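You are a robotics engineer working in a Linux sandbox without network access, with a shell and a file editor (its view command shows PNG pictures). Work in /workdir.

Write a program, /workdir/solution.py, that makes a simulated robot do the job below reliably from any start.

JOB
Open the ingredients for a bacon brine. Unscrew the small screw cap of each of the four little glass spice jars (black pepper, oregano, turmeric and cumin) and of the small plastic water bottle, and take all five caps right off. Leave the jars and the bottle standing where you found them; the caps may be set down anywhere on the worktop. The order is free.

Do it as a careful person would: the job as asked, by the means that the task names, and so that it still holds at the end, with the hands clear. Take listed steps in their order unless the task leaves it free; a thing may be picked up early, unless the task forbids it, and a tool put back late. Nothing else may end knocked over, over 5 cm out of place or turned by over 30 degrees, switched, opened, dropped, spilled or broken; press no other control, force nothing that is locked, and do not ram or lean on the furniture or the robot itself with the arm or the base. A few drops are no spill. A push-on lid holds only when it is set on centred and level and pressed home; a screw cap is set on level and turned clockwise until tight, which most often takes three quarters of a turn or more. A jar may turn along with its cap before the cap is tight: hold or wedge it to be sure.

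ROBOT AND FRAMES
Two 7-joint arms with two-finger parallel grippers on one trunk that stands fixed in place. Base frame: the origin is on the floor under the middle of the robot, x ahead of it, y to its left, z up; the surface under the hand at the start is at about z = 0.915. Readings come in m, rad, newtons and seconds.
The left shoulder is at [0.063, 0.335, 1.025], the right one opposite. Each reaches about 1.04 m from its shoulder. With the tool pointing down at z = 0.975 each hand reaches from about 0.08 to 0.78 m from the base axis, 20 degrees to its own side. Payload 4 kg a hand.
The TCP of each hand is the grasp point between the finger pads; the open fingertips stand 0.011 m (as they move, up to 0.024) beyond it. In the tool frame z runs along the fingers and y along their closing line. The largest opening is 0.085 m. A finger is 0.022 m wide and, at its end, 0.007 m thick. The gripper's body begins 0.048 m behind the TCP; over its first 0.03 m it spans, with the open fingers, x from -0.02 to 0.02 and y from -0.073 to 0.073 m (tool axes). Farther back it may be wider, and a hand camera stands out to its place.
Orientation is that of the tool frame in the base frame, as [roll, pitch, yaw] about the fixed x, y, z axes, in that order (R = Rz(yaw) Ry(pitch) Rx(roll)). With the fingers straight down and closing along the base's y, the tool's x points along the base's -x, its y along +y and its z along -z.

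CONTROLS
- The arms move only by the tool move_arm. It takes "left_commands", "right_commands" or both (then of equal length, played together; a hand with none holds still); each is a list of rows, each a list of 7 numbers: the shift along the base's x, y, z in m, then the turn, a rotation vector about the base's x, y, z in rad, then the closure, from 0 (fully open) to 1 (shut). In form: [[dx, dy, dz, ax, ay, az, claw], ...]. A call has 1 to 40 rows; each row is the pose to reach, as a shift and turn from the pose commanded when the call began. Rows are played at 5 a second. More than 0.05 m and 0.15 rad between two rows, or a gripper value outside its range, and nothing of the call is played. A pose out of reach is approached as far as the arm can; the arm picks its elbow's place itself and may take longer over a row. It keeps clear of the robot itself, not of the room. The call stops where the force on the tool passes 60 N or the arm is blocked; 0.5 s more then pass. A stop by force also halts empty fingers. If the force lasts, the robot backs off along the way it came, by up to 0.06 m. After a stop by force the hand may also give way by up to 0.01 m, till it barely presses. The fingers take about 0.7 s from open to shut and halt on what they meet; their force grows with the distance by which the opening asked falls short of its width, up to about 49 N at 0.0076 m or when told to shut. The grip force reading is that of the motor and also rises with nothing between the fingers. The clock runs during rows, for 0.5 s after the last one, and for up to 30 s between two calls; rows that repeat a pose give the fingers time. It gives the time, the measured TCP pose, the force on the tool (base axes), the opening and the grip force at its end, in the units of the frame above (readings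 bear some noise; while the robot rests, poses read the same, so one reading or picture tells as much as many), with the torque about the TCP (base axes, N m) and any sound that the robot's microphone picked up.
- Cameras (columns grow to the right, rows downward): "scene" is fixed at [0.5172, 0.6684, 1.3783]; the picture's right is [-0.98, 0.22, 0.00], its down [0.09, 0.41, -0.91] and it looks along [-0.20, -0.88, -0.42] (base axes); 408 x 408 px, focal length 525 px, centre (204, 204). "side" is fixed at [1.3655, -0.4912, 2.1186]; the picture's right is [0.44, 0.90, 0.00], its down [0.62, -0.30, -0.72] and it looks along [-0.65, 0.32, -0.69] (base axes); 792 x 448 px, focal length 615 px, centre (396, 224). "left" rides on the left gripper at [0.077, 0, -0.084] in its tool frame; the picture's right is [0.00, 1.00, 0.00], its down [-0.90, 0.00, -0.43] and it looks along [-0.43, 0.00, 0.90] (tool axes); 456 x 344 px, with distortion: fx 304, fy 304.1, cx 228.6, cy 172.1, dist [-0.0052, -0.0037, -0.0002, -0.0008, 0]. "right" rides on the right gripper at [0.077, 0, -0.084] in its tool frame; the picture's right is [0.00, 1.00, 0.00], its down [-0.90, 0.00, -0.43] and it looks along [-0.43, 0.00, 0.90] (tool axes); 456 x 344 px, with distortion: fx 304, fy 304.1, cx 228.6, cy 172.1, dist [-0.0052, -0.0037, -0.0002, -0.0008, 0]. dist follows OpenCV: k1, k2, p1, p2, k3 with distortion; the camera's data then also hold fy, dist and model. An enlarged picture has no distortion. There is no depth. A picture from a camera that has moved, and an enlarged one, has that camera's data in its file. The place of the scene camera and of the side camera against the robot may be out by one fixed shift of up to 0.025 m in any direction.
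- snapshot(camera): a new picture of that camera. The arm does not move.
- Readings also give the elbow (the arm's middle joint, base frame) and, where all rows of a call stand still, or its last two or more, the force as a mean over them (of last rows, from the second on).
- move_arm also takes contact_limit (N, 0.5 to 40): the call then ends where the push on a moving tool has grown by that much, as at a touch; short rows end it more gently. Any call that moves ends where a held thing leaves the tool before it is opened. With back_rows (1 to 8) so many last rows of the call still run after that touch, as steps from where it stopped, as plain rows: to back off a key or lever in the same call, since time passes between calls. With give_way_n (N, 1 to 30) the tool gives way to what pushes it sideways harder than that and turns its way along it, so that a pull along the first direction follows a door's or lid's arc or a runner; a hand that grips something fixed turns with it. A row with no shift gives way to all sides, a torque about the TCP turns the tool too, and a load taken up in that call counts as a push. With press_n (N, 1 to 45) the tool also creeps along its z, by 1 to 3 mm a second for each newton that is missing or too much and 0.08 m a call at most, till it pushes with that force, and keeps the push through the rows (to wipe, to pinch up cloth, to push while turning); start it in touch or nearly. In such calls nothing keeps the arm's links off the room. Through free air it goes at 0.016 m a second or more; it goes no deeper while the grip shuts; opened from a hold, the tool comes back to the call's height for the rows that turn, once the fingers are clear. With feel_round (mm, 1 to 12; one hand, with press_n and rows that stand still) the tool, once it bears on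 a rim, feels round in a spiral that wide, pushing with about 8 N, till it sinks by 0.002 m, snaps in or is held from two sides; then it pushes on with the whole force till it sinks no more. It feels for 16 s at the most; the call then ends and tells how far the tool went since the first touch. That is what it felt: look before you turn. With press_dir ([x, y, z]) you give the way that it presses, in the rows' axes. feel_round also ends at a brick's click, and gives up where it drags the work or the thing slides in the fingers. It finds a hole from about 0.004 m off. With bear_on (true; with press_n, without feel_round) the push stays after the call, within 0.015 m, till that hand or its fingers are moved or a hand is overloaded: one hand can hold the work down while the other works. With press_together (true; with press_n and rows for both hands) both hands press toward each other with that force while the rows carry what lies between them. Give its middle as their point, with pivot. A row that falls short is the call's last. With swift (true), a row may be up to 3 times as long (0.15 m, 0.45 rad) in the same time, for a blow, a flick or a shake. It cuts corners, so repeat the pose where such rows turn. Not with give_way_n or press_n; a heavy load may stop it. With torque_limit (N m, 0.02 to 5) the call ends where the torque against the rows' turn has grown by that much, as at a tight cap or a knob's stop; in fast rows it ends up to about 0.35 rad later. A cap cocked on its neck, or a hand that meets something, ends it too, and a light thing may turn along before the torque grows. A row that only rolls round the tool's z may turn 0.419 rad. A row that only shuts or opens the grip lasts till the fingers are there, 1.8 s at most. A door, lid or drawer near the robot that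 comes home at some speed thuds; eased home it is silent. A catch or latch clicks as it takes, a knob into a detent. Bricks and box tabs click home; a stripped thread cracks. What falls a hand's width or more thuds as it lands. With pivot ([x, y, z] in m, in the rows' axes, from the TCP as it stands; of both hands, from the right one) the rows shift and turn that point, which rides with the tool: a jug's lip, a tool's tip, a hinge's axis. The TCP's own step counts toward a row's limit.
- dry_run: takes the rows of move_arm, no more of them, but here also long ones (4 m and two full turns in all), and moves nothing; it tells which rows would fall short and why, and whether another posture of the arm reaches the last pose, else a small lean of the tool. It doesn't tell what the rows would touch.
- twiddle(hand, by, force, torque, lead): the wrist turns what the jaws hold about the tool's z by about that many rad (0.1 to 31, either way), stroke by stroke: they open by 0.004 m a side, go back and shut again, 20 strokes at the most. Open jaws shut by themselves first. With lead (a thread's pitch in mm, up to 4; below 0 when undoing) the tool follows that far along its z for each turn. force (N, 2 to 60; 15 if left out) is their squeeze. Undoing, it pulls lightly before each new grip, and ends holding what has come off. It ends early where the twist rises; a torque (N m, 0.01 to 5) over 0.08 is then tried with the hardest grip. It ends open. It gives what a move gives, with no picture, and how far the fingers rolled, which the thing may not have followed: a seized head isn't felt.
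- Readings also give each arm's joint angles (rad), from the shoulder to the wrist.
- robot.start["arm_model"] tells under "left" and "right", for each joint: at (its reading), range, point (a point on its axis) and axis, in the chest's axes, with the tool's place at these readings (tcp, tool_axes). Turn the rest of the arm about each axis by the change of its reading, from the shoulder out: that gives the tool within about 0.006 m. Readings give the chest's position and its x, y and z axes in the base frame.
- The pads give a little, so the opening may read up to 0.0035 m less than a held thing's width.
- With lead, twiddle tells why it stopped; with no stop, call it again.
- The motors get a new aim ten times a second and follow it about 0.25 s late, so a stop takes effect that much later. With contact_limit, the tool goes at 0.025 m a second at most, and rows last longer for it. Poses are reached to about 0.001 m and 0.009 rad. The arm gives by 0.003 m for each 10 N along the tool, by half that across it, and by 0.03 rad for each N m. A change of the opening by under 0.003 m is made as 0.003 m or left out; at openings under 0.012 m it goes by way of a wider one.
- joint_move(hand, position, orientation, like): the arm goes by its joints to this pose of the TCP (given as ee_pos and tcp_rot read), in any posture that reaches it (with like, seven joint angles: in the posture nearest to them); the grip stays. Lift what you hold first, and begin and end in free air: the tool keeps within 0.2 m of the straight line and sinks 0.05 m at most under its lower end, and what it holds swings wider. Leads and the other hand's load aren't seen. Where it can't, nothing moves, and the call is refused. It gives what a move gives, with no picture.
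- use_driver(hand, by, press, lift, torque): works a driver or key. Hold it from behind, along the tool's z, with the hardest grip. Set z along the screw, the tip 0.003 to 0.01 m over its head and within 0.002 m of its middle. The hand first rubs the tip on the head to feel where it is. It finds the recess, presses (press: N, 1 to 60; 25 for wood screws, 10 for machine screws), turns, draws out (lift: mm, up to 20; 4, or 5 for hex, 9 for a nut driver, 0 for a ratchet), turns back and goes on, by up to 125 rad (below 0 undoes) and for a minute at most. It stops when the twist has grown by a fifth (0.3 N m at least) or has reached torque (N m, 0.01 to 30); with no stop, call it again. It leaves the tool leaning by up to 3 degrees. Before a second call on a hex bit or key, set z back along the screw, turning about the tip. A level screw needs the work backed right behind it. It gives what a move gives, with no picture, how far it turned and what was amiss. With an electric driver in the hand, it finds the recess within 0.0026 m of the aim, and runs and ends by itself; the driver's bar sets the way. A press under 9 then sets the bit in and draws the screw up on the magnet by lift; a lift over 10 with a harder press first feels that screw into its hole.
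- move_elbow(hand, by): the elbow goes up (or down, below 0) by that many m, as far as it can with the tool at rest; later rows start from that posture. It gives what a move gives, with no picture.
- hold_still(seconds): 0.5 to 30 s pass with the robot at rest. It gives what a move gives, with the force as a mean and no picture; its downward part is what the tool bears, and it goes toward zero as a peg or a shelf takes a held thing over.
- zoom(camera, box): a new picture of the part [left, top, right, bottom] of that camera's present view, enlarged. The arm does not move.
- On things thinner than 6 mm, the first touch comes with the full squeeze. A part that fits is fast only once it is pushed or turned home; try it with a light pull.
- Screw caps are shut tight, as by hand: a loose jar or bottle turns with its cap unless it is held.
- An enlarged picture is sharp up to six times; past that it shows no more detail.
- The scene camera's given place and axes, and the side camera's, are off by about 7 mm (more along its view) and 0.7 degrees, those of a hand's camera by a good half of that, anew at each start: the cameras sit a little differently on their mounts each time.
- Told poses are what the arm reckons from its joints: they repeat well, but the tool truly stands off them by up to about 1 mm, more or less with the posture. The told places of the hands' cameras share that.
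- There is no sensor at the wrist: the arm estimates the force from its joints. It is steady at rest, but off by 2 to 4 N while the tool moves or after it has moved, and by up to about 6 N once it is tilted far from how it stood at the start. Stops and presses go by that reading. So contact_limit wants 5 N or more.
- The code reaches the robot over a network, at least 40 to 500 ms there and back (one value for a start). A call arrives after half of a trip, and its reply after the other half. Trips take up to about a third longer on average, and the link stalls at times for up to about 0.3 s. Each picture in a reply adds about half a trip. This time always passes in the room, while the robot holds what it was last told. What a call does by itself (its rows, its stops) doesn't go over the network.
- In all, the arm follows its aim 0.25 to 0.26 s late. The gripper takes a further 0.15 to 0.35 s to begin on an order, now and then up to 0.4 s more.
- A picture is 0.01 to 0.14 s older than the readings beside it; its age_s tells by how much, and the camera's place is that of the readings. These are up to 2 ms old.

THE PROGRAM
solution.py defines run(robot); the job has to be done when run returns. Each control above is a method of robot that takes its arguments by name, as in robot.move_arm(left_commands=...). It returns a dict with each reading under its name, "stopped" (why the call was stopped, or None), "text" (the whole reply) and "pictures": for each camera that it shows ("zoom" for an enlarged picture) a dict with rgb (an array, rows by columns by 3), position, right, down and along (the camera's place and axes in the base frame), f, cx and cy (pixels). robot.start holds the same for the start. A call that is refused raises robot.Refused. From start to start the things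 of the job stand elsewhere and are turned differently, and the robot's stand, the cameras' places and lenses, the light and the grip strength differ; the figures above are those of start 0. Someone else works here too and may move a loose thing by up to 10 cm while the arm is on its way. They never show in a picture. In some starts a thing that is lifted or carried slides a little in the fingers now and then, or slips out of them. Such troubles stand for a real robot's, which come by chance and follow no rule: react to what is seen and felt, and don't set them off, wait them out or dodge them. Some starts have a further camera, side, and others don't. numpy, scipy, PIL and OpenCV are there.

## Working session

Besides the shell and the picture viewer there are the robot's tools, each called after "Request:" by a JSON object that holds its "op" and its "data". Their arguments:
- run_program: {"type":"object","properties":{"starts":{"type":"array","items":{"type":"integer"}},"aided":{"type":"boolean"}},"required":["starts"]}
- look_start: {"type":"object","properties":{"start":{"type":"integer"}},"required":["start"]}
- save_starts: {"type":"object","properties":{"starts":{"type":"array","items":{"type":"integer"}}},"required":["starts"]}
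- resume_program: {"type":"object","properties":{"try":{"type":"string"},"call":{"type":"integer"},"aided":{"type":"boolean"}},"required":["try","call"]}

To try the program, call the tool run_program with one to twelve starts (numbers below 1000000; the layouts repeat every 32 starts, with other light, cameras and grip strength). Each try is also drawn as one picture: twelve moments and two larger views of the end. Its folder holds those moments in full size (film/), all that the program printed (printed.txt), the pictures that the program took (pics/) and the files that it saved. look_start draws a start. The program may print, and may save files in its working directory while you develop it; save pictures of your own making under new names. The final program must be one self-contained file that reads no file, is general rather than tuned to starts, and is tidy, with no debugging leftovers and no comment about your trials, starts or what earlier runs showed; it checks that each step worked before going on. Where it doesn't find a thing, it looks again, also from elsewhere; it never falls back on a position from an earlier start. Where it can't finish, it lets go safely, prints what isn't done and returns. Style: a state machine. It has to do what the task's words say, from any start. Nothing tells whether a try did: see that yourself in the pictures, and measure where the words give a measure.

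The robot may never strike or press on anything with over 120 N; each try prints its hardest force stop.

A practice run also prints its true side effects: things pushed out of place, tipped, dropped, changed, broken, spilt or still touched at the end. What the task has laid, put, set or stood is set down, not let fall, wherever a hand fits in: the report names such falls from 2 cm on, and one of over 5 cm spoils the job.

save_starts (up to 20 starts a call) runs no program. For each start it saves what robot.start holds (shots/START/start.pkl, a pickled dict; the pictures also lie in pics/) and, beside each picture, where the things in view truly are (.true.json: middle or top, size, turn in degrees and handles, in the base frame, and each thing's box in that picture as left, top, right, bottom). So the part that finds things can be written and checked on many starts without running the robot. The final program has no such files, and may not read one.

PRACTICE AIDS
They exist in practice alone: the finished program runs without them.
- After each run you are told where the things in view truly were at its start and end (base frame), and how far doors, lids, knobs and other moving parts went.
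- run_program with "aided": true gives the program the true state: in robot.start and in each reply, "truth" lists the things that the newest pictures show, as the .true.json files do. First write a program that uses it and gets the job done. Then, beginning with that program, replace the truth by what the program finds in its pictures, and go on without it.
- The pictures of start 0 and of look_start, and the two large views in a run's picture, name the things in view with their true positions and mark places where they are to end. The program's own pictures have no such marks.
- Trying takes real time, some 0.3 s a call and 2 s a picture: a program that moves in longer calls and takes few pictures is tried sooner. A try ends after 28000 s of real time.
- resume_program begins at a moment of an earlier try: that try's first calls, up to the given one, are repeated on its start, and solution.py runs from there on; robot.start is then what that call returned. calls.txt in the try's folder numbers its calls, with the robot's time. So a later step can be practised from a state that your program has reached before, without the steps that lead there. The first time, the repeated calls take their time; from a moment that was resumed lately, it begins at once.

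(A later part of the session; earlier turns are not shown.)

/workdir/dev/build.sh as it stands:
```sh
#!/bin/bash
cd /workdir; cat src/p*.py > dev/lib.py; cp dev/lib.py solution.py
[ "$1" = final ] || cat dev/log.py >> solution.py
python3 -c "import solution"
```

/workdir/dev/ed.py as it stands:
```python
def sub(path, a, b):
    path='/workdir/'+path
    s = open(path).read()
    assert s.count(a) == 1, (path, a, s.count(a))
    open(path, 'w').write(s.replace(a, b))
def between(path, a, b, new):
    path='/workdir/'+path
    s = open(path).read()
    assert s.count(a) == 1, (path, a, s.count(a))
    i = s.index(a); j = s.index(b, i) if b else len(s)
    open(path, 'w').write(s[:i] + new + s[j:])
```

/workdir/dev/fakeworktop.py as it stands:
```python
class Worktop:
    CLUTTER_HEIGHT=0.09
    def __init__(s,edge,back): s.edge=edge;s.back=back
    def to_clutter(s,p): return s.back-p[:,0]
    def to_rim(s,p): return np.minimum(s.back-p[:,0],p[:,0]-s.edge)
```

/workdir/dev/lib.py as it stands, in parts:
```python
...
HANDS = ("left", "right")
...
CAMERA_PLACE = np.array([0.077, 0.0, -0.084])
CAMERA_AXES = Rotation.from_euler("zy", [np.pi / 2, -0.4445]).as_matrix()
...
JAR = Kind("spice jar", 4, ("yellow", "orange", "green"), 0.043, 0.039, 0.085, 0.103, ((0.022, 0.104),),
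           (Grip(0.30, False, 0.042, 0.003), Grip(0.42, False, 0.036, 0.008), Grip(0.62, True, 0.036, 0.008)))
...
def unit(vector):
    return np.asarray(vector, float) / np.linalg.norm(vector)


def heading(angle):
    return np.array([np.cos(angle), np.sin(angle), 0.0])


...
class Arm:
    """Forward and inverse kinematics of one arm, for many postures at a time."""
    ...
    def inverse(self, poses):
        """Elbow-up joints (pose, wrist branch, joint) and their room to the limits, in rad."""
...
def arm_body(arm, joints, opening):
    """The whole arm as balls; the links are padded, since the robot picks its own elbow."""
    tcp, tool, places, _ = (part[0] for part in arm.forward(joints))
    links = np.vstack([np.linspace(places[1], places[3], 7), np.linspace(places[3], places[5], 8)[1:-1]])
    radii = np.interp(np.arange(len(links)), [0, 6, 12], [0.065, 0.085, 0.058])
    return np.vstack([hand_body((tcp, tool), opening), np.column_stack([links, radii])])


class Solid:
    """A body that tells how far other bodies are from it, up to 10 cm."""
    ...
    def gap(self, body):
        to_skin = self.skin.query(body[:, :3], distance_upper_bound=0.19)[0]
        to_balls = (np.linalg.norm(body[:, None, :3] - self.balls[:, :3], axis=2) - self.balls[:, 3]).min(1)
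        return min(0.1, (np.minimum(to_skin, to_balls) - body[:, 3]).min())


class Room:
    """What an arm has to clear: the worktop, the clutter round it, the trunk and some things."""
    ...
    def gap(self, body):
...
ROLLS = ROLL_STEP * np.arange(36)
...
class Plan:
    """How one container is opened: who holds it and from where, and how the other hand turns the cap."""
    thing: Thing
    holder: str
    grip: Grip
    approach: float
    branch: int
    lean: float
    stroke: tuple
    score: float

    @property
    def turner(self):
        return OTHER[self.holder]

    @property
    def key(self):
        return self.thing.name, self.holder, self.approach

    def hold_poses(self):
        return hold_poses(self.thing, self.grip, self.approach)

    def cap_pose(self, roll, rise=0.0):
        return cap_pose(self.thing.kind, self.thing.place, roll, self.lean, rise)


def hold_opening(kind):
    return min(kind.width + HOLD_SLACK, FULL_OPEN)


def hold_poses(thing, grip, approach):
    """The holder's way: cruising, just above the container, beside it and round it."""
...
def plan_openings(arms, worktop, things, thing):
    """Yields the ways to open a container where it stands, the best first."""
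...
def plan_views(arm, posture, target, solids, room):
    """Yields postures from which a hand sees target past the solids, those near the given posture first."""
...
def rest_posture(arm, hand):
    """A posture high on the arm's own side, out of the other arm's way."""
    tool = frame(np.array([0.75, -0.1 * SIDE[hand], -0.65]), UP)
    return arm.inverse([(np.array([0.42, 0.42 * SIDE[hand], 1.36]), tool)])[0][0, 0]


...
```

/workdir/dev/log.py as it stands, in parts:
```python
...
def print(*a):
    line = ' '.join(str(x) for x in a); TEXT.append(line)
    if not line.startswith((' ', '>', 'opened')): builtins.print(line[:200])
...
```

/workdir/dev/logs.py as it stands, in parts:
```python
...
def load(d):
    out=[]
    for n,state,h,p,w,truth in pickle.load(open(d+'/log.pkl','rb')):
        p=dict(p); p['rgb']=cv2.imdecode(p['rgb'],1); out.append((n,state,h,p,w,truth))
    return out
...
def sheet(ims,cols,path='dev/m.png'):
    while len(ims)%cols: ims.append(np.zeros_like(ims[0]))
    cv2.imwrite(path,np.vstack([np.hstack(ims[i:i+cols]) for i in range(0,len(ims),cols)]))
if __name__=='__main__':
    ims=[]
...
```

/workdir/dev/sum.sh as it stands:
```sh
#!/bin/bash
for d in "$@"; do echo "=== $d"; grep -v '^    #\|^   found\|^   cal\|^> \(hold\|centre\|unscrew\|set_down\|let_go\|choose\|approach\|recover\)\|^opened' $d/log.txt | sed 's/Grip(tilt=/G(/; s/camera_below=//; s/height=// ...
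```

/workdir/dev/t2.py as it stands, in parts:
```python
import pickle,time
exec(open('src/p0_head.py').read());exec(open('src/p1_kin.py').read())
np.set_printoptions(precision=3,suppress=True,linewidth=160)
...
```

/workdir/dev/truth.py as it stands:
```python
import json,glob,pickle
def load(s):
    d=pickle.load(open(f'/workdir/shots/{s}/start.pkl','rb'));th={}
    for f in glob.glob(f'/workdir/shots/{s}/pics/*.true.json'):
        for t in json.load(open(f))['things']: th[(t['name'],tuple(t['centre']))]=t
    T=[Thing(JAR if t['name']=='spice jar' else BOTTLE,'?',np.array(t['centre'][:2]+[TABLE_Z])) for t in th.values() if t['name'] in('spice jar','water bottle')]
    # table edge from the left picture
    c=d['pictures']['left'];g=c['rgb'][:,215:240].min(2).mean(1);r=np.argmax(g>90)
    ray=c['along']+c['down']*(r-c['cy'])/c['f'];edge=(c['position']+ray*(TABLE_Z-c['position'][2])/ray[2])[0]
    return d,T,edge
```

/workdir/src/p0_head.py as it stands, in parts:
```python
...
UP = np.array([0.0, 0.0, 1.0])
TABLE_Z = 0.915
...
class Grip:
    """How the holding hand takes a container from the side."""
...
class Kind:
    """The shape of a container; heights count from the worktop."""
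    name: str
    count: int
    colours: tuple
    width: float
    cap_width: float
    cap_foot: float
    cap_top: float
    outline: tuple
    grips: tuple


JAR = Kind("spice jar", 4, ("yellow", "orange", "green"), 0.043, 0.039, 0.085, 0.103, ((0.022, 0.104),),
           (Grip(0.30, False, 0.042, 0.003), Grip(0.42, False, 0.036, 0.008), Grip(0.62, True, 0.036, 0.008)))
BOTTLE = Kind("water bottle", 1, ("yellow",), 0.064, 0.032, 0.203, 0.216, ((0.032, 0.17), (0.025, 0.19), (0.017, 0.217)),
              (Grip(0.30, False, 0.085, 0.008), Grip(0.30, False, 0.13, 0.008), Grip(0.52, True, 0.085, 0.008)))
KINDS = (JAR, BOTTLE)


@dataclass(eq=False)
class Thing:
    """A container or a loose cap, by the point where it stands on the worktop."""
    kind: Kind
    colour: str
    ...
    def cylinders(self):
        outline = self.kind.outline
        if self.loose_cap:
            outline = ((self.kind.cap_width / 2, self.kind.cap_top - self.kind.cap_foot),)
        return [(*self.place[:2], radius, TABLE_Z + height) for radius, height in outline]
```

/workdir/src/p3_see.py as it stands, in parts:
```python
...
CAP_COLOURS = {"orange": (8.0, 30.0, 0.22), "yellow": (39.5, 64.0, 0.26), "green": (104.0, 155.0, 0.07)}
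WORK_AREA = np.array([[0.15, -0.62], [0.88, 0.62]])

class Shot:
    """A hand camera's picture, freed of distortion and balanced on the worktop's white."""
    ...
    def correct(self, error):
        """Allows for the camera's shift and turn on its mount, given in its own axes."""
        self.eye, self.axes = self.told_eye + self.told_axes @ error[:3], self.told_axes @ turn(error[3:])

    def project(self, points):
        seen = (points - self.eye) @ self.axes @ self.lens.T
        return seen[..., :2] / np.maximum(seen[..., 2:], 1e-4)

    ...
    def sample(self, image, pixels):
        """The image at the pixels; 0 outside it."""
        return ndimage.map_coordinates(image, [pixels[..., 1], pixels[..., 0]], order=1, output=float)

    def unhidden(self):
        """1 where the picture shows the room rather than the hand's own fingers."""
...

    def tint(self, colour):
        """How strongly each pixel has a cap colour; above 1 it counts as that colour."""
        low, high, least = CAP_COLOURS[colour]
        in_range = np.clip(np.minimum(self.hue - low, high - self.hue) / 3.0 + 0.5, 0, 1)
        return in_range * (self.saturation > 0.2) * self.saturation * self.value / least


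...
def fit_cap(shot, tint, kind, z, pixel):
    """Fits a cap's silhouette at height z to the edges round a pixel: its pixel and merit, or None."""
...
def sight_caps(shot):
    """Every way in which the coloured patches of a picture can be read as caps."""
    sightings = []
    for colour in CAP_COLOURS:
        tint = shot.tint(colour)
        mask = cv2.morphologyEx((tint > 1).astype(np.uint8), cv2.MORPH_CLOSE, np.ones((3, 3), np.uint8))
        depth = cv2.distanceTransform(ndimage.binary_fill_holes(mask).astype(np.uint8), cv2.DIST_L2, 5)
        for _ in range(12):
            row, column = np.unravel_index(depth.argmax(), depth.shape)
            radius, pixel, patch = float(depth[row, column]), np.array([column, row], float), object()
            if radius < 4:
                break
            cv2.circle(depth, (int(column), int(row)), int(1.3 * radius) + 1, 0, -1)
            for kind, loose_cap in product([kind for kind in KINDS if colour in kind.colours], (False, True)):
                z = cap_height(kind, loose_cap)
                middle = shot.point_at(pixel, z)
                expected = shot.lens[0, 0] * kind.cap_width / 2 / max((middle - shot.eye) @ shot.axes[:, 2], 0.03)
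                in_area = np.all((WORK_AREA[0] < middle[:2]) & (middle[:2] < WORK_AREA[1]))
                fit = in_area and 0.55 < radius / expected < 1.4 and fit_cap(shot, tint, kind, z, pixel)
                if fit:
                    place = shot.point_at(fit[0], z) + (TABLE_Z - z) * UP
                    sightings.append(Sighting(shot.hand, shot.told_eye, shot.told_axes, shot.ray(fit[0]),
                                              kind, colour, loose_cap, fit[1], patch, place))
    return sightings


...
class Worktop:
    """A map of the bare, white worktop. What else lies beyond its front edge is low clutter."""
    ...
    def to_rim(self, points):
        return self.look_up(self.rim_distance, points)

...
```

```bash
cd /workdir; python3 - <<'E'
import sys; sys.path.insert(0,'dev')
from ed import *
p='src/p3_see.py'
sub(p,'''    def tint(self, colour):
        """How strongly each pixel has a cap colour; above 1 it counts as that colour."""
        low, high, least = CAP_COLOURS[colour]
        in_range = np.clip(np.minimum(self.hue - low, high - self.hue) / 3.0 + 0.5, 0, 1)
        return in_range * (self.saturation > 0.2) * self.saturation * self.value / least
''','''    def tint(self, colour, hue_slack=0.0):
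        """How strongly each pixel has a cap colour; above 1 it counts as that colour."""
        low, high, least = CAP_COLOURS[colour]
        in_range = np.clip((np.minimum(self.hue - low, high - self.hue) + hue_slack) / 3.0 + 0.5, 0, 1)
        return in_range * (self.saturation > 0.1) * self.saturation * self.value / least
''')
sub(p,'''        tint = shot.tint(colour)
        mask''','''        tint, wide_tint = shot.tint(colour), shot.tint(colour, 6.0)
        mask''')
sub(p,'''                fit = in_area and 0.55 < radius / expected < 1.4 and fit_cap(shot, tint, kind, z, pixel)
''','''                over_spice = kind is JAR and not loose_cap
                fit = (in_area and 0.55 < radius / expected < 1.4
                       and fit_cap(shot, tint if over_spice else wide_tint, kind, z, pixel))
''')
E
dev/build.sh; python3 dev/t12.py; python3 dev/logs.py 010_start208:84-96 010_start220:205-220 010_start228:110-124
```

```text
('spice', 'loose', 'far') 485 1322
('spice', 'loose', 'near') 70 75
('spice', 'on', 'far') 934 2002
('spice', 'on', 'near') 151 158
('water', 'loose', 'far') 62 153
('water', 'loose', 'near') 0 1
('water', 'on', 'far') 221 617
('water', 'on', 'near') 37 38
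('spice', 'loose', 'far', 'green') 145 mean [-0.2  -0.11] sd [1.07 0.93] max 3.5 merit 0.94
('spice', 'loose', 'far', 'orange') 136 mean [ 0.29 -0.12] sd [1.41 0.93] max 6.9 merit 0.88
('spice', 'loose', 'far', 'yellow') 204 mean [0.15 0.21] sd [1.2  0.95] max 4.1 merit 0.89
('spice', 'loose', 'near', 'green') 18 mean [-0.37 -0.39] sd [0.93 0.51] max 2.9 merit 0.9
('spice', 'loose', 'near', 'orange') 16 mean [ 0.38 -0.23] sd [1.05 0.83] max 2.6 merit 0.79
('spice', 'loose', 'near', 'yellow') 36 mean [-0.38 -0.19] sd [1.   0.72] max 2.2 merit 0.86
('spice', 'on', 'far', 'green') 213 mean [-0.18 -0.11] sd [0.91 0.62] max 4.1 merit 0.95
('spice', 'on', 'far', 'orange') 223 mean [-1.42 -0.01] sd [1.65 0.75] max 7.1 merit 0.8
('spice', 'on', 'far', 'yellow') 498 mean [-0.31 -0.05] sd [1.37 1.01] max 12.5 merit 0.93
('spice', 'on', 'near', 'green') 37 mean [-0.05 -0.25] sd [0.77 0.59] max 2.1 merit 0.93
('spice', 'on', 'near', 'orange') 38 mean [-0.58  0.13] sd [1.02 0.61] max 2.8 merit 0.75
('spice', 'on', 'near', 'yellow') 76 mean [ 0.25 -0.2 ] sd [1.16 0.72] max 4.2 merit 0.84
('water', 'loose', 'far', 'yellow') 62 mean [0.14 0.05] sd [1.08 0.75] max 3.9 merit 0.92
('water', 'on', 'far', 'yellow') 221 mean [-1.41 -0.01] sd [1.72 0.7 ] max 8.4 merit 0.85
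('water', 'on', 'near', 'yellow') 37 mean [-0.57  0.05] sd [0.67 0.58] max 2.5 merit 0.92
false 527
010_start208 91 right [('spice', 'green', 'loose', 0.9, [0.59, 0.037])]
010_start208 93 right [('spice', 'green', 'loose', 0.91, [0.59, 0.037])]
010_start220 205 right [('water', 'yellow', '', 0.58, [0.538, -0.344]), ('spice', 'yellow', 'loose', 0.95, [0.668, -0.214]), ('water', 'yellow', 'loose', 0.43, [0.67, -0.209]), ('spice', 'yellow', '', 0.62, [0.424, 0.251]), ('spice', 'yellow', 'loose', 0.69, [0.424, 0.464]), ('water', 'yellow', '', 0.34, [0.421, -0.036]), ('spice', 'green', '', 0.99, [0.609, 0.081]), ('spice', 'green', 'loose', 0.62, [0.657, 0.247])]
010_start220 212 right [('water', 'yellow', '', 0.93, [0.544, -0.344])]
010_start220 215 right [('water', 'yellow', '', 0.82, [0.543, -0.338]), ('spice', 'yellow', 'loose', 0.95, [0.673, -0.21])]
010_start220 217 right [('spice', 'orange', 'loose', 0.45, [0.544, -0.043]), ('water', 'yellow', '', 0.84, [0.543, -0.338]), ('spice', 'yellow', 'loose', 0.95, [0.673, -0.21])]
010_start228 116 right [('water', 'yellow', '', 0.99, [0.535, -0.376])]
010_start228 119 right [('water', 'yellow', '', 0.98, [0.533, -0.383]), ('spice', 'yellow', 'loose', 0.89, [0.671, -0.207])]
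010_start228 121 right [('water', 'yellow', '', 0.94, [0.533, -0.382]), ('spice', 'yellow', 'loose', 0.89, [0.671, -0.207])]
```

```bash
cd /workdir; python3 - <<'E'
import sys; sys.path.insert(0,'dev')
from ed import *
p='src/p3_see.py'
sub(p,'''        tint, wide_tint = shot.tint(colour), shot.tint(colour, 6.0)
        mask = cv2.morphologyEx((tint > 1).astype(np.uint8),''','''        tints = {kind: shot.tint(colour, kind.hue_slack) for kind in KINDS if colour in kind.colours}
        mask = cv2.morphologyEx((shot.tint(colour) > 1).astype(np.uint8),''')
sub(p,'''            for kind, loose_cap in product([kind for kind in KINDS if colour in kind.colours], (False, True)):''','''            for (kind, tint), loose_cap in product(tints.items(), (False, True)):''')
sub(p,'''                over_spice = kind is JAR and not loose_cap
                fit = (in_area and 0.55 < radius / expected < 1.4
                       and fit_cap(shot, tint if over_spice else wide_tint, kind, z, pixel))
''','''                fit = in_area and 0.55 < radius / expected < 1.4 and fit_cap(shot, tint, kind, z, pixel)
''')
p='src/p0_head.py'
between(p,'''    """The shape of a container; heights''','KINDS = (JAR','''    """The shape of a container; heights count from the worktop."""
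    name: str
    count: int
    colours: tuple
    hue_slack: float
    width: float
    cap_width: float
    cap_foot: float
    cap_top: float
    outline: tuple
    mark: tuple
    grips: tuple


JAR = Kind(name="spice jar", count=4, colours=("yellow", "orange", "green"), hue_slack=0.0,
           width=0.043, cap_width=0.039, cap_foot=0.085, cap_top=0.103,
           outline=((0.022, 0.104),), mark=(0.012, 0.06),
           grips=(Grip(0.30, False, 0.042, 0.003), Grip(0.42, False, 0.036, 0.008), Grip(0.62, True, 0.036, 0.008)))
BOTTLE = Kind(name="water bottle", count=1, colours=("yellow",), hue_slack=6.0,
              width=0.064, cap_width=0.032, cap_foot=0.203, cap_top=0.216,
              outline=((0.032, 0.17), (0.025, 0.19), (0.017, 0.217)), mark=(0.015, 0.2),
              grips=(Grip(0.30, False, 0.085, 0.008), Grip(0.30, False, 0.13, 0.008), Grip(0.52, True, 0.085, 0.008)))
''')
E
cat dev/ed.py; sed -n 36,68p src/p0_head.py; dev/build.sh
cat > dev/t13.py <<'E'
# open-container evidence maps on the final surveys
import sys,glob,re; sys.path.insert(0,'dev')
from logs import *
def prep(d):
    L=load(d); txt=open(d+'/log.txt').read().split('> survey')[-1]
    things=[]
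    for m in re.finditer(r'found (spice jar|water bottle) (\w+) \[\s*(\S+)\s+(\S+)\s*\] (loose)? ?(open)?',txt):
        things.append(Thing(JAR if m[1][0]=='s' else BOTTLE,m[2],np.array([float(m[3]),float(m[4]),TABLE_Z]),bool(m[5]),bool(m[6])))
    cal=eval(re.search(r'cal (\{.*\})',txt)[1].replace('array','np.array'))
    def sh(ls):
        out=[]
        for n,state,h,p,w,t in ls:
            s=Shot(h,p,w); s.correct(cal[h]); out.append(s)
        return out
    return things,sh(L[-6:]),Worktop(sh(L[:6]))
def evidence(shots,thing,off):
    radius,height=thing.kind.mark
    ring=np.array([radius*heading(a)+height*UP for a in ROLLS[::3]])
    pts=thing.place+off[...,None,:]+ring
    seen=views=0
    for s in shots:
        px=s.project(pts); clear=s.unhidden()
        m=np.clip(np.maximum((s.saturation-0.12)/0.15,(0.6-s.value)/0.2),0,1) if thing.kind is JAR else np.clip(s.tint('yellow',8)*2,0,1)
        seen=seen+s.sample(clear*m,px).mean(-1); views=views+s.sample(clear,px).mean(-1)
    return seen/np.maximum(views,1),views
if __name__=='__main__':
    g=np.arange(-0.12,0.121,0.002); off=np.stack(np.meshgrid(g,g,[0],indexing='ij'),-1)[:,:,0]
    ims=[]
    for d in sys.argv[1:]:
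        things,shots,top=prep(d); row=[]
        for t in things:
            if not t.opened: continue
            e,v=evidence(shots,t,off); P=(t.place+off).reshape(-1,3)
            ok=top.to_rim(P)>t.kind.width/2-0.005
            for o in things:
                if o is not t: ok&=np.linalg.norm(P-o.place,axis=1)>t.kind.width/2+o.cylinders()[0][2]
            e2=e*ok.reshape(e.shape); r=np.linalg.norm(off,axis=-1)
            i=np.unravel_index((e2*(r<0.03)).argmax(),e.shape)
            print(d[5:],t.kind.name[:5],t.colour,'here %.2f peak %.2f off'%(e[60,60],e2[i]),(off[i][:2]*1e3).round(),'views %.1f'%v[60,60],'else %.2f'%(e2*(r>0.03)).max())
            im=np.dstack([e*ok.reshape(e.shape)]*2+[e])*255; row.append(cv2.resize(im.astype(np.uint8)[::-1,::-1],(130,130)))
        ims+=row
    sheet(ims,10)
E
python3 dev/t13.py runs/010*
```

```text
def sub(path, a, b):
    path='/workdir/'+path
    s = open(path).read()
    assert s.count(a) == 1, (path, a, s.count(a))
    open(path, 'w').write(s.replace(a, b))
def between(path, a, b, new):
    path='/workdir/'+path
    s = open(path).read()
    assert s.count(a) == 1, (path, a, s.count(a))
    i = s.index(a); j = s.index(b, i) if b else len(s)
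    open(path, 'w').write(s[:i] + new + s[j:])


@dataclass(frozen=True)
class Kind:
    """The shape of a container; heights count from the worktop."""
    name: str
    count: int
    colours: tuple
    hue_slack: float
    width: float
    cap_width: float
    cap_foot: float
    cap_top: float
    outline: tuple
    mark: tuple
    grips: tuple


JAR = Kind(name="spice jar", count=4, colours=("yellow", "orange", "green"), hue_slack=0.0,
           width=0.043, cap_width=0.039, cap_foot=0.085, cap_top=0.103,
           outline=((0.022, 0.104),), mark=(0.012, 0.06),
           grips=(Grip(0.30, False, 0.042, 0.003), Grip(0.42, False, 0.036, 0.008), Grip(0.62, True, 0.036, 0.008)))
BOTTLE = Kind(name="water bottle", count=1, colours=("yellow",), hue_slack=6.0,
              width=0.064, cap_width=0.032, cap_foot=0.203, cap_top=0.216,
              outline=((0.032, 0.17), (0.025, 0.19), (0.017, 0.217)), mark=(0.015, 0.2),
              grips=(Grip(0.30, False, 0.085, 0.008), Grip(0.30, False, 0.13, 0.008), Grip(0.52, True, 0.085, 0.008)))
KINDS = (JAR, BOTTLE)


@dataclass(eq=False)
class Thing:
    """A container or a loose cap, by the point where it stands on the worktop."""
    kind: Kind
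010_start200 spice yellow here 0.94 peak 0.97 off [-2. -8.] views 4.0 else 0.46
010_start200 spice green here 0.99 peak 1.00 off [-2. -6.] views 3.0 else 0.66
010_start200 spice yellow here 1.00 peak 1.00 off [ 0. -2.] views 3.0 else 0.41
010_start200 water yellow here 0.95 peak 0.99 off [2. 0.] views 2.7 else 0.33
010_start200 spice orange here 1.00 peak 1.00 off [-10. -10.] views 3.4 else 0.81
010_start201 spice green here 0.73 peak 0.82 off [-2.  6.] views 3.6 else 0.46
010_start201 spice orange here 0.99 peak 1.00 off [-6.  2.] views 5.0 else 0.49
010_start201 spice yellow here 0.94 peak 0.98 off [-4. -4.] views 3.0 else 0.33
010_start201 water yellow here 0.98 peak 0.98 off [0. 0.] views 3.0 else 0.40
010_start201 spice yellow here 0.73 peak 0.89 off [ 0. -6.] views 2.0 else 0.74
010_start202 spice yellow here 0.89 peak 0.91 off [-2. -6.] views 4.0 else 0.59
010_start202 spice yellow here 0.81 peak 0.90 off [ 4. -2.] views 2.8 else 0.39
010_start202 spice green here 0.87 peak 0.91 off [0. 4.] views 3.0 else 0.24
010_start202 spice orange here 0.99 peak 1.00 off [-6. -2.] views 4.4 else 0.60
010_start202 water yellow here 0.91 peak 0.92 off [2. 0.] views 1.0 else 0.49
010_start208 spice yellow here 0.87 peak 0.90 off [ 0. -6.] views 4.0 else 0.36
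010_start208 spice orange here 1.00 peak 1.00 off [-8.  2.] views 3.1 else 1.00
010_start208 spice yellow here 0.84 peak 0.91 off [-10.   2.] views 2.6 else 1.00
010_start208 water yellow here 0.98 peak 0.99 off [2. 0.] views 2.0 else 0.38
010_start208 spice green here 0.84 peak 0.90 off [-2.  4.] views 4.0 else 0.82
010_start211 spice yellow here 1.00 peak 1.00 off [-4. -2.] views 5.0 else 0.94
010_start211 spice orange here 1.00 peak 1.00 off [-8.  0.] views 4.7 else 1.00
010_start211 spice green here 0.91 peak 0.98 off [-6.  0.] views 3.0 else 1.00
010_start211 water yellow here 0.97 peak 0.97 off [0. 0.] views 3.0 else 0.45
010_start211 spice yellow here 0.78 peak 0.83 off [-2. -4.] views 2.3 else 0.67
010_start215 spice yellow here 0.81 peak 0.90 off [-4. -2.] views 2.0 else 0.39
010_start215 spice green here 0.91 peak 0.95 off [ 0. -2.] views 3.0 else 0.50
010_start215 spice orange here 1.00 peak 1.00 off [-6. -4.] views 3.6 else 0.57
010_start215 water yellow here 0.75 peak 0.75 off [0. 0.] views 1.0 else 0.30
010_start215 spice yellow here 0.84 peak 0.92 off [-4.  0.] views 2.5 else 0.31
010_start219 spice green here 0.93 peak 0.98 off [-6. -2.] views 5.0 else 1.00
010_start219 spice orange here 1.00 peak 1.00 off [-10.  -2.] views 4.0 else 0.58
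010_start219 spice yellow here 0.94 peak 0.96 off [-2. -2.] views 2.0 else 0.29
010_start219 spice yellow here 0.93 peak 0.97 off [ 0. -4.] views 3.0 else 0.40
010_start219 water yellow here 0.96 peak 0.96 off [-2.  0.] views 1.9 else 0.31
010_start220 spice green here 0.84 peak 0.86 off [-4.  6.] views 4.4 else 0.58
010_start220 spice yellow here 0.72 peak 0.80 off [ 0. -4.] views 3.0 else 0.17
010_start220 water yellow here 0.83 peak 0.83 off [0. 0.] views 2.0 else 0.33
010_start220 spice yellow here 0.82 peak 0.86 off [-4.  2.] views 4.0 else 0.61
010_start220 spice orange here 0.96 peak 0.98 off [-6.  4.] views 3.0 else 0.49
010_start221 spice yellow here 0.92 peak 0.96 off [-4. -2.] views 4.0 else 0.62
010_start221 spice yellow here 0.89 peak 0.95 off [-8.  2.] views 4.0 else 0.75
010_start221 spice green here 0.96 peak 1.00 off [-6.  0.] views 4.0 else 0.53
010_start221 spice orange here 1.00 peak 1.00 off [-8. -2.] views 3.0 else 0.41
010_start221 water yellow here 0.96 peak 0.99 off [0. 2.] views 1.9 else 0.33
010_start222 spice yellow here 0.87 peak 0.94 off [-2.  4.] views 4.0 else 0.34
010_start222 spice yellow here 0.87 peak 0.92 off [ 0. -2.] views 3.0 else 0.17
010_start222 spice green here 0.89 peak 0.91 off [-2.  0.] views 3.0 else 0.28
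010_start222 spice orange here 1.00 peak 1.00 off [-6. -4.] views 4.5 else 0.65
010_start222 water yellow here 0.89 peak 0.89 off [0. 0.] views 2.3 else 0.18
010_start223 spice yellow here 0.79 peak 0.84 off [-2. -6.] views 3.0 else 0.51
010_start223 spice green here 0.88 peak 0.93 off [-4.  2.] views 3.0 else 0.57
010_start223 spice yellow here 0.96 peak 1.00 off [-6. -4.] views 3.2 else 1.00
010_start223 spice orange here 1.00 peak 1.00 off [-6. -4.] views 3.0 else 0.61
010_start223 water yellow here 0.91 peak 0.91 off [0. 0.] views 2.7 else 0.30
010_start228 spice green here 0.94 peak 0.97 off [-6. -2.] views 4.6 else 0.88
010_start228 spice yellow here 0.94 peak 0.95 off [ 0. -2.] views 2.9 else 0.47
010_start228 spice orange here 1.00 peak 1.00 off [-8. -4.] views 5.0 else 1.00
010_start228 water yellow here 0.98 peak 0.98 off [0. 0.] views 2.0 else 0.31
010_start228 spice yellow here 0.89 peak 0.91 off [-2. -8.] views 4.0 else 1.00
```

View /workdir/dev/m.png

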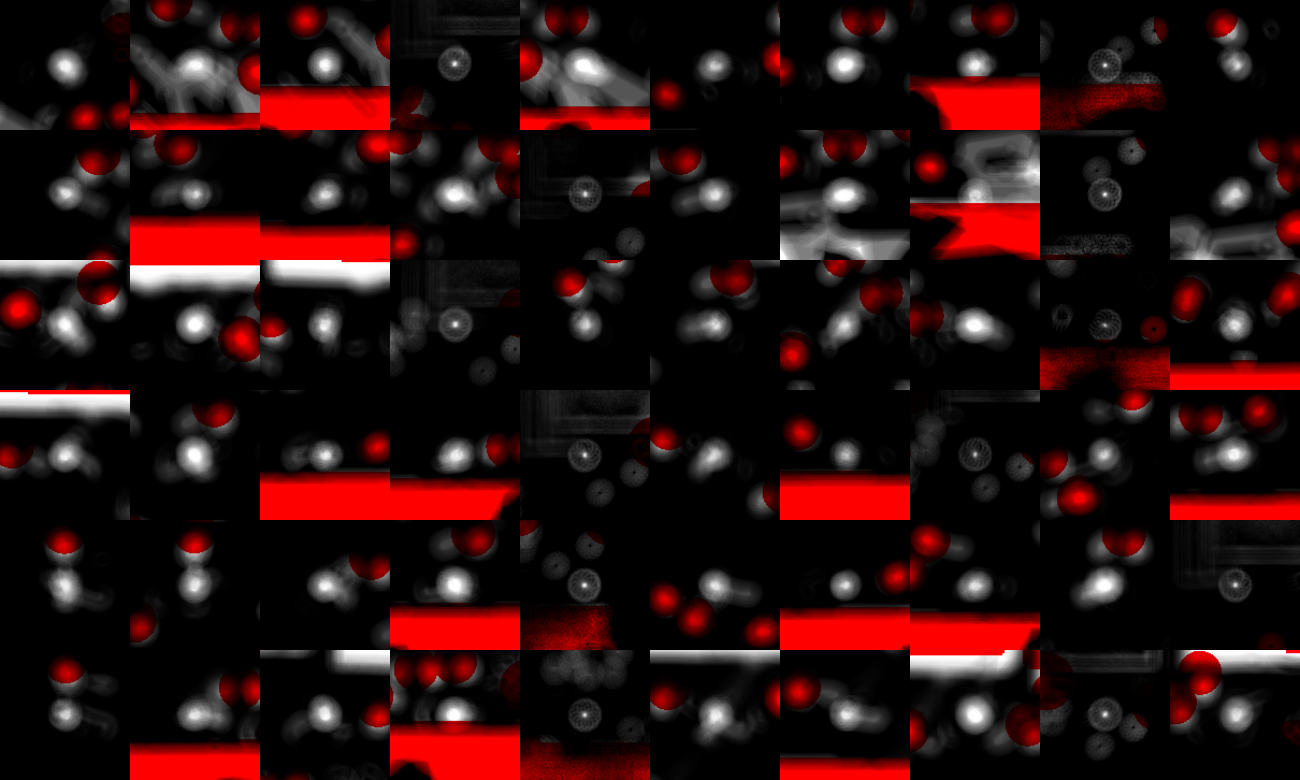

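```bash
cd /workdir; cat > dev/t13.py <<'E'
# open-container evidence maps on the final surveys
import sys,glob,re; sys.path.insert(0,'dev')
from logs import *
def prep(d):
    L=load(d); txt=open(d+'/log.txt').read().split('> survey')[-1]
    things=[]
    for m in re.finditer(r'found (spice jar|water bottle) (\w+) \[\s*(\S+)\s+(\S+)\s*\] (loose)? ?(open)?',txt):
        things.append(Thing(JAR if m[1][0]=='s' else BOTTLE,m[2],np.array([float(m[3]),float(m[4]),TABLE_Z]),bool(m[5]),bool(m[6])))
    cal=eval(re.search(r'cal (\{.*\})',txt)[1].replace('array','np.array'))
    def sh(ls):
        out=[]
        for n,state,h,p,w,t in ls:
            s=Shot(h,p,w); s.correct(cal[h]); s.n=n; s.state=state; out.append(s)
        return out
    return things,sh(L[-6:]),Worktop(sh(L[:6])),sh(L)
def evidence(shots,kind,places,scale=1):
    radius,height=kind.mark
    ring=np.array([scale*radius*heading(a)+height*UP for a in ROLLS[::3]])
    pts=places[...,None,:]+ring
    seen=views=0
    for s in shots:
        px=s.project(pts); clear=s.unhidden()
        m=np.clip(np.maximum((s.saturation-0.12)/0.15,(0.6-s.value)/0.2),0,1)
        seen=seen+s.sample(clear*m,px).mean(-1); views=views+s.sample(clear,px).mean(-1)
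    return seen/np.maximum(views,1),views
if __name__=='__main__':
    g=np.arange(-0.12,0.121,0.003); off=np.stack(np.meshgrid(g,g,[0],indexing='ij'),-1)[:,:,0]
    ims=[]; A=[]; single=[]
    for d in sys.argv[1:]:
        things,shots,top,allshots=prep(d); row=[]
        txt=open(d+'/log.txt').read()
        for t in things:
            if not t.opened: continue
            e,v=evidence(shots,t.kind,t.place+off); e0=e; e=e-evidence(shots,t.kind,t.place+off,2.5)[0]; P=(t.place+off).reshape(-1,3)
            ok=top.to_rim(P)>t.kind.width/2-0.005
            for o in things:
                if o is not t: ok&=np.linalg.norm(P-o.place,axis=1)>t.kind.width/2+o.cylinders()[0][2]
            e2=e*ok.reshape(e.shape); r=np.linalg.norm(off,axis=-1)
            i=np.unravel_index((e2*(r<0.03)).argmax(),e.shape)
            A.append((t.kind is JAR,e[40,40],e2[i],np.linalg.norm(off[i])*1e3,(e2*(r>0.03)).max(),e0[40,40]))
            if A[-1][1]<0.45 or A[-1][4]>0.4 or A[-1][3]>7: print(d[5:],t.kind.name[:5],t.colour,'here %.2f peak %.2f off'%(e[40,40],e2[i]),(off[i][:2]*1e3).round(),'views %.1f'%v[40,40],'else %.2f'%(e2*(r>0.03)).max())
            im=np.clip(np.dstack([e*ok.reshape(e.shape)]*2+[e]),0,1)*255; row.append(cv2.resize(im.astype(np.uint8)[::-1,::-1],(130,130)))
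            # single views after it was opened
            when=None
            for m in re.finditer(r'opened the (.*) at \[(.*), (.*)\]\n> choose t=\d+ call (\d+)',txt):
                if np.hypot(float(m[2])-t.place[0],float(m[3])-t.place[1])<0.02: when=int(m[4])
            for s in allshots:
                if when and s.n>when and s.state=='approach':
                    a,v=evidence([s],t.kind,t.place)
                    if v>0.999: single.append((t.kind is JAR,float(a),d,s.n,t.colour,float(unit(s.eye-t.place-t.kind.mark[1]*UP)[2]),float(np.linalg.norm(s.eye-t.place))))
        ims+=row
    A=np.array(A)
    for k in (1,0): print(np.percentile(A[A[:,0]==k,1:],[0,5,50,95,100],axis=0).round(2))
    for k in (1,0):
        S=sorted(x[1:] for x in single if x[0]==k); print(len(S),np.percentile([x[0] for x in S],[0,2,5,10,50]).round(2))
        for x in S[:12]: print('  ',[round(y,2) if type(y) is float else y for y in x])
    sheet(ims[:60],10)
E
python3 dev/t13.py runs/010* runs/009*
```

```text
010_start200 water yellow here 0.72 peak 0.72 off [0. 0.] views 2.7 else 0.42
010_start201 spice orange here 0.92 peak 0.93 off [ 0. -3.] views 5.0 else 0.42
010_start201 spice yellow here 0.73 peak 0.86 off [ 0. -6.] views 2.0 else 0.61
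010_start202 spice yellow here 0.82 peak 0.83 off [6. 3.] views 4.0 else 0.41
010_start202 water yellow here 0.16 peak 0.28 off [ 27. -12.] views 1.0 else 0.43
010_start208 spice orange here 0.80 peak 0.83 off [ 3. -3.] views 3.1 else 0.63
010_start208 spice yellow here 0.38 peak 0.53 off [6. 0.] views 2.6 else 0.50
010_start208 water yellow here 0.82 peak 0.82 off [0. 0.] views 2.0 else 0.49
010_start208 spice green here 0.75 peak 0.82 off [-3.  3.] views 4.0 else 0.40
010_start211 spice yellow here 0.79 peak 0.83 off [ 3. -3.] views 5.0 else 0.78
010_start211 spice green here 0.83 peak 0.89 off [-6.  3.] views 3.0 else 0.58
010_start211 water yellow here 0.51 peak 0.51 off [0. 0.] views 3.0 else 0.42
010_start211 spice yellow here 0.77 peak 0.83 off [ 0. -3.] views 2.3 else 0.57
010_start219 water yellow here 0.66 peak 0.66 off [0. 0.] views 1.9 else 0.41
010_start220 spice green here 0.76 peak 0.77 off [-3.  3.] views 4.4 else 0.46
010_start220 spice yellow here 0.80 peak 0.83 off [-3.  0.] views 4.0 else 0.43
010_start220 spice orange here 0.83 peak 0.87 off [ 3. -3.] views 3.0 else 0.42
010_start221 spice yellow here 0.73 peak 0.78 off [-3.  0.] views 4.0 else 0.40
010_start221 spice yellow here 0.84 peak 0.87 off [ 0. -6.] views 4.0 else 0.50
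010_start221 spice green here 0.86 peak 0.89 off [-3. -3.] views 4.0 else 0.45
010_start222 water yellow here 0.50 peak 0.50 off [0. 0.] views 2.3 else 0.42
010_start223 spice yellow here 0.90 peak 0.92 off [-3.  0.] views 3.2 else 0.42
010_start223 spice orange here 0.87 peak 0.88 off [3. 0.] views 3.0 else 0.41
010_start228 spice orange here 0.86 peak 0.87 off [0. 3.] views 5.0 else 0.43
010_start228 water yellow here 0.77 peak 0.77 off [0. 0.] views 2.0 else 0.62
010_start228 spice yellow here 0.81 peak 0.81 off [0. 0.] views 4.0 else 0.50
009_start104 water yellow here 0.86 peak 0.86 off [0. 0.] views 2.7 else 0.40
009_start106 spice yellow here 0.82 peak 0.83 off [ 0. -3.] views 4.0 else 0.43
009_start106 spice orange here 0.84 peak 0.84 off [3. 3.] views 4.3 else 0.41
009_start106 water yellow here 0.44 peak 0.44 off [0. 0.] views 1.0 else 0.48
009_start111 spice yellow here 0.85 peak 0.91 off [ 6. -6.] views 4.0 else 0.44
009_start111 spice yellow here 0.81 peak 0.85 off [ 3. -3.] views 3.0 else 0.57
009_start111 water yellow here 0.56 peak 0.56 off [-3.  0.] views 3.0 else 0.41
009_start113 spice green here 0.68 peak 0.79 off [-6.  0.] views 3.1 else 0.45
009_start113 spice orange here 0.81 peak 0.83 off [ 0. -3.] views 3.0 else 0.44
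009_start113 water yellow here 0.38 peak 0.38 off [0. 0.] views 3.0 else 0.32
009_start113 spice yellow here 0.84 peak 0.86 off [-3. -3.] views 2.0 else 0.51
009_start114 water yellow here 0.86 peak 0.86 off [0. 0.] views 1.8 else 0.49
009_start115 spice green here 0.81 peak 0.89 off [-6.  3.] views 3.0 else 0.54
009_start115 water yellow here 0.48 peak 0.48 off [0. 0.] views 3.0 else 0.42
009_start115 spice yellow here 0.76 peak 0.81 off [-3. -3.] views 2.2 else 0.53
009_start115 spice yellow here 0.78 peak 0.80 off [ 3. -3.] views 5.0 else 0.77
009_start117 spice yellow here 0.79 peak 0.87 off [6. 0.] views 4.0 else 0.65
009_start117 spice yellow here 0.89 peak 0.92 off [ 0. -6.] views 3.0 else 0.48
009_start117 water yellow here 0.61 peak 0.61 off [0. 0.] views 3.0 else 0.42
009_start118 spice yellow here 0.78 peak 0.81 off [ 6. -3.] views 3.0 else 0.68
009_start118 spice orange here 0.83 peak 0.85 off [0. 3.] views 4.6 else 0.42
009_start120 spice yellow here 0.73 peak 0.79 off [ 0. -6.] views 4.0 else 0.64
009_start120 spice yellow here 0.73 peak 0.82 off [-6.  0.] views 4.0 else 0.43
009_start120 spice green here 0.81 peak 0.89 off [-6.  0.] views 3.0 else 0.63
009_start120 water yellow here 0.62 peak 0.62 off [0. 0.] views 2.8 else 0.41
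009_start120 spice orange here 0.61 peak 0.64 off [-3. -3.] views 4.0 else 0.43
009_start121 spice green here 0.74 peak 0.77 off [-3.  0.] views 3.0 else 0.44
009_start121 spice orange here 0.64 peak 0.71 off [ 3. -3.] views 4.4 else 0.45
009_start121 spice yellow here 0.80 peak 0.87 off [ 0. -6.] views 3.3 else 0.53
009_start121 water yellow here 0.26 peak 0.41 off [ 0. 27.] views 1.6 else 0.46
009_start122 water yellow here 0.74 peak 0.74 off [0. 0.] views 1.6 else 0.66
009_start122 spice green here 0.74 peak 0.78 off [-3.  0.] views 4.0 else 0.43
009_start122 spice orange here 0.88 peak 0.88 off [0. 0.] views 4.0 else 0.47
009_start122 spice yellow here 0.86 peak 0.91 off [-3. -3.] views 3.0 else 0.62
009_start122 spice yellow here 0.64 peak 0.79 off [ 6. -6.] views 3.0 else 0.51
009_start124 spice yellow here 0.57 peak 0.60 off [-6.  3.] views 4.0 else 0.47
[[0.38 0.53 0.   0.03 0.7 ]
 [0.63 0.66 0.   0.19 0.75]
 [0.8  0.83 4.24 0.39 0.92]
 [0.9  0.92 6.71 0.63 1.  ]
 [0.97 0.98 8.49 0.78 1.  ]]
[[ 0.16  0.28  0.    0.24  0.53]
 [ 0.28  0.38  0.    0.25  0.56]
 [ 0.62  0.62  0.    0.42  0.77]
 [ 0.85  0.85 23.4   0.6   0.94]
 [ 0.86  0.86 29.55  0.66  1.  ]]
414 [0.   0.67 0.79 0.82 1.  ]
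   [0.0, 'runs/010_start215', 290, 'yellow', 0.51, 0.87]
   [0.0, 'runs/010_start211', 130, 'yellow', 0.69, 0.77]
   [0.16, 'runs/010_start228', 104, 'yellow', 0.88, 0.71]
   [0.48, 'runs/010_start201', 226, 'orange', 0.7, 0.7]
   [0.53, 'runs/010_start220', 319, 'orange', 0.69, 0.64]
   [0.56, 'runs/009_start120', 294, 'yellow', 0.84, 0.4]
   [0.59, 'runs/009_start120', 299, 'yellow', 0.84, 0.4]
   [0.64, 'runs/009_start120', 304, 'yellow', 0.84, 0.4]
   [0.67, 'runs/010_start222', 89, 'yellow', 0.89, 0.45]
   [0.67, 'runs/010_start222', 99, 'yellow', 0.89, 0.45]
   [0.67, 'runs/010_start222', 94, 'yellow', 0.89, 0.45]
   [0.69, 'runs/009_start124', 318, 'orange', 0.69, 0.64]
24 [0.65 0.71 0.77 0.8  0.88]
   [0.65, 'runs/010_start223', 165, 'yellow', 0.45, 0.54]
   [0.77, 'runs/010_start221', 208, 'yellow', 0.47, 0.52]
   [0.8, 'runs/009_start120', 218, 'yellow', 0.34, 0.36]
   [0.81, 'runs/010_start223', 177, 'yellow', 0.94, 0.41]
   [0.82, 'runs/010_start200', 155, 'yellow', 0.29, 0.78]
   [0.84, 'runs/010_start200', 160, 'yellow', 0.29, 0.78]
   [0.86, 'runs/010_start223', 167, 'yellow', 0.94, 0.41]
   [0.87, 'runs/010_start223', 172, 'yellow', 0.94, 0.41]
   [0.87, 'runs/010_start200', 150, 'yellow', 0.29, 0.78]
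   [0.87, 'runs/009_start120', 220, 'yellow', 0.89, 0.48]
   [0.88, 'runs/009_start118', 150, 'yellow', 0.6, 0.47]
   [0.88, 'runs/009_start118', 152, 'yellow', 0.7, 0.45]
```

```bash
cd /workdir; cat dev/t3.py dev/t8.py; ls shots | head -40
```

```text
import time,sys
exec(open('dev/lib.py').read()); exec(open('dev/fakeworktop.py').read()); exec(open('dev/truth.py').read())
np.set_printoptions(precision=2,suppress=True,linewidth=200)
for s in map(int,sys.argv[1:]):
    d,T,edge=load(s);arms={h:Arm(d,h) for h in HANDS};W=Worktop(edge,edge+0.385);out=[];t0=time.time()
    rest={h:rest_posture(arms[h],h) for h in HANDS}
    for t in T:
        p=next(plan_openings(arms,W,T,t),None)
        if p is None: out.append('NONE'.ljust(36)); continue
        H,U=arms[p.holder],arms[p.turner]; qs=H.inverse(p.hold_poses())[0][:,p.branch]; room=Room(W,T)
        r1=plan_route(H,rest[p.holder],qs[0],rest[p.holder],0.065,[room,Solid(arm_body(U,rest[p.turner],0.085))],[])
        sol=[Solid(arm_body(H,q,0.065)) for q in qs]
        v=next(plan_views(U,rest[p.turner],t.place+(t.kind.cap_top-0.008)*UP,sol[:3],Room(W,[o for o in T if o is not t])),None)
        qc=U.inverse([cruise_over(U,p.cap_pose(p.stroke[1],LOOK_RISE))])[0][0,0]
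        r2=plan_route(U,rest[p.turner] if v is None else v,qc,rest[p.turner],0.055,[room,sol[3]],[])
        sd=plan_set_down(arms,W,T,p,p.stroke[1],sol[3])
        out.append('%s g%d az%3d b%d l%3d st%3d %.2f %s%s%s%s|'%(p.holder[0],t.kind.grips.index(p.grip),np.degrees(p.approach).round(),p.branch,round(np.degrees(p.lean)),round(np.degrees(p.stroke[1]-p.stroke[0])),p.score,len(r1) if r1 else 'X','N' if v is None else 'v',len(r2) if r2 else 'X','s' if sd else 'X'))
    print('%2d'%(s),*out,'%.0fs'%(time.time()-t0),flush=True)
import sys,pickle; sys.path.insert(0,'dev')
from lib import *
st=pickle.load(open('shots/15/start.pkl','rb')); arms={h:Arm(st,h) for h in HANDS}
room=Room(Worktop([]),[]); q={h:np.array(st[h+'_joint angles']) for h in HANDS}
for h in HANDS:
    a=arms[h]; o=Solid(arm_body(arms[OTHER[h]],q[OTHER[h]],0.085))
    P=list(a.inverse([view_pose(*(np.array(v)*[1,SIDE[h],1])) for v in SURVEY_VIEWS+SEARCH_VIEWS])[0][:,0])+[rest_posture(a,h)]
    for p in P:
        b=arm_body(a,p,0.085); r=plan_route(a,q[h],p,rest_posture(a,h),0.085,[room,o],[])
        print(h,'room %.3f other %.3f'%(room.gap(b),o.gap(b)),r and len(r))
    q[h]=rest_posture(a,h)
0
1
10
11
12
13
14
15
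16
17
18
19
2
20
21
22
23
24
25
26
27
28
29
3
30
31
4
5
6
7
8
9
```

```bash
cd /workdir; cat > dev/t14.py <<'E'
import time,sys
exec(open('dev/lib.py').read()); exec(open('dev/fakeworktop.py').read()); exec(open('dev/truth.py').read())
from collections import Counter
RAD=0.016
def in_sight(eye, target, solids, room):
    way = target - eye
    ray = np.linspace(eye, target - 0.03 * unit(way), 24)
    ray = np.column_stack([ray, np.linspace(0.0, RAD, len(ray))])
    return all(body.gap(ray) > 0 for body in [*solids, room])
C=Counter()
for s in map(int,sys.argv[1:]):
    d,T,edge=load(s);arms={h:Arm(d,h) for h in HANDS};W=Worktop(edge,edge+0.385);out=[]
    rest={h:rest_posture(arms[h],h) for h in HANDS}
    for t in T:
        p=next(plan_openings(arms,W,T,t),None)
        if p is None: continue
        H,U=arms[p.holder],arms[p.turner]; qs=H.inverse(p.hold_poses())[0][:,p.branch]
        sol=[Solid(arm_body(H,q,hold_opening(t.kind))) for q in qs]; tg=t.place+(t.kind.cap_top-0.008)*UP
        own=''
        for pt,tool in p.hold_poses()[:3]:
            v=((tg-pt)@tool-CAMERA_PLACE)@CAMERA_AXES; px=v[:2]/v[2]*304; r=304*0.015/v[2]
            own+='o' if abs(px[0])+r<225 and abs(px[1])+r<169 else '-'
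        res=''
        for RAD in (0.016,0.008):
            res+='v' if next(plan_views(U,rest[p.turner],tg,sol[:3],Room(W,[o for o in T if o is not t])),None) is not None else 'N'
        out.append('%s%d az%3d %s %s|'%(t.kind.name[0],t.kind.grips.index(p.grip),np.degrees(p.approach).round(),own,res)); C[t.kind.name[0],t.kind.grips.index(p.grip),own,res]+=1
    print('%2d'%s,*out,flush=True)
for k in sorted(C): print(k,C[k])
E
python3 dev/t14.py 0 1 2 3 4 5 6 7 > /tmp/a.txt & python3 dev/t14.py 8 9 10 11 12 13 14 15 > /tmp/b.txt; wait; cat /tmp/a.txt /tmp/b.txt
```

```text
 0 s0 az 20 -oo Nv| s0 az  0 -oo vv| s0 az270 -oo vv| s0 az350 -oo vv| w1 az240 oo- vv|
 1 s0 az330 -oo Nv| s1 az110 ooo vv| s2 az 90 -o- vv| s0 az240 -oo vv| w0 az250 oo- vv|
 2 s1 az260 ooo vv| s0 az 10 -oo Nv| s0 az 30 -oo Nv| s0 az 10 -oo Nv| w1 az350 oo- vv|
 3 s0 az 90 -oo vv| s0 az270 -oo vv| s0 az250 -oo vv| s0 az 10 -oo vv| w0 az280 oo- vv|
 4 s0 az  0 -oo Nv| s0 az 80 -oo vv| s0 az  0 -oo vv| s0 az340 -oo vv| w0 az330 oo- vv|
 5 s0 az 20 -oo Nv| s2 az110 -o- vv| s2 az 90 -o- vv| s0 az320 -oo vv| w0 az280 oo- vv|
 6 s0 az270 -oo vv| s0 az350 -oo Nv| s0 az260 -oo vv| s0 az100 -oo vv| w0 az260 oo- vv|
 7 s0 az240 -oo vv| s1 az280 ooo vv| s0 az120 -oo vv| s0 az220 -oo vv| w0 az280 oo- vv|
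('s', 0, '-oo', 'Nv') 8
('s', 0, '-oo', 'vv') 18
('s', 1, 'ooo', 'vv') 3
('s', 2, '-o-', 'vv') 3
('w', 0, 'oo-', 'vv') 6
('w', 1, 'oo-', 'vv') 2
 8 s2 az350 -o- vv| s1 az 40 ooo vv| s2 az 10 -o- vv| s0 az260 -oo vv| w1 az260 oo- vv|
 9 s0 az 20 -oo vv| s0 az 30 -oo vv| s0 az 20 -oo vv| s0 az270 -oo vv| w0 az240 oo- vv|
10 s0 az 20 -oo Nv| s1 az280 ooo vv| s0 az 30 -oo Nv| s1 az330 ooo vv| w0 az340 oo- vv|
11 s0 az 80 -oo vv| s0 az 40 -oo vv| s0 az 10 -oo vv| s0 az  0 -oo vv| w0 az330 oo- vv|
12 s0 az330 -oo Nv| s0 az330 -oo Nv| s0 az 10 -oo Nv| w0 az330 oo- vv|
13 s1 az350 ooo vv| s0 az 40 -oo vv| s0 az 10 -oo vv| s0 az340 -oo vv| w1 az330 oo- vv|
14 s0 az280 -oo vv| s1 az 40 ooo vv| s0 az 30 -oo Nv| s0 az  0 -oo vv| w0 az340 oo- vv|
15 s0 az 10 -oo Nv| s1 az290 ooo vv| s0 az  0 -oo vv| w1 az  0 oo- vv|
('s', 0, '-oo', 'Nv') 7
('s', 0, '-oo', 'vv') 15
('s', 1, 'ooo', 'vv') 6
('s', 2, '-o-', 'vv') 2
('w', 0, 'oo-', 'vv') 5
('w', 1, 'oo-', 'vv') 3
```

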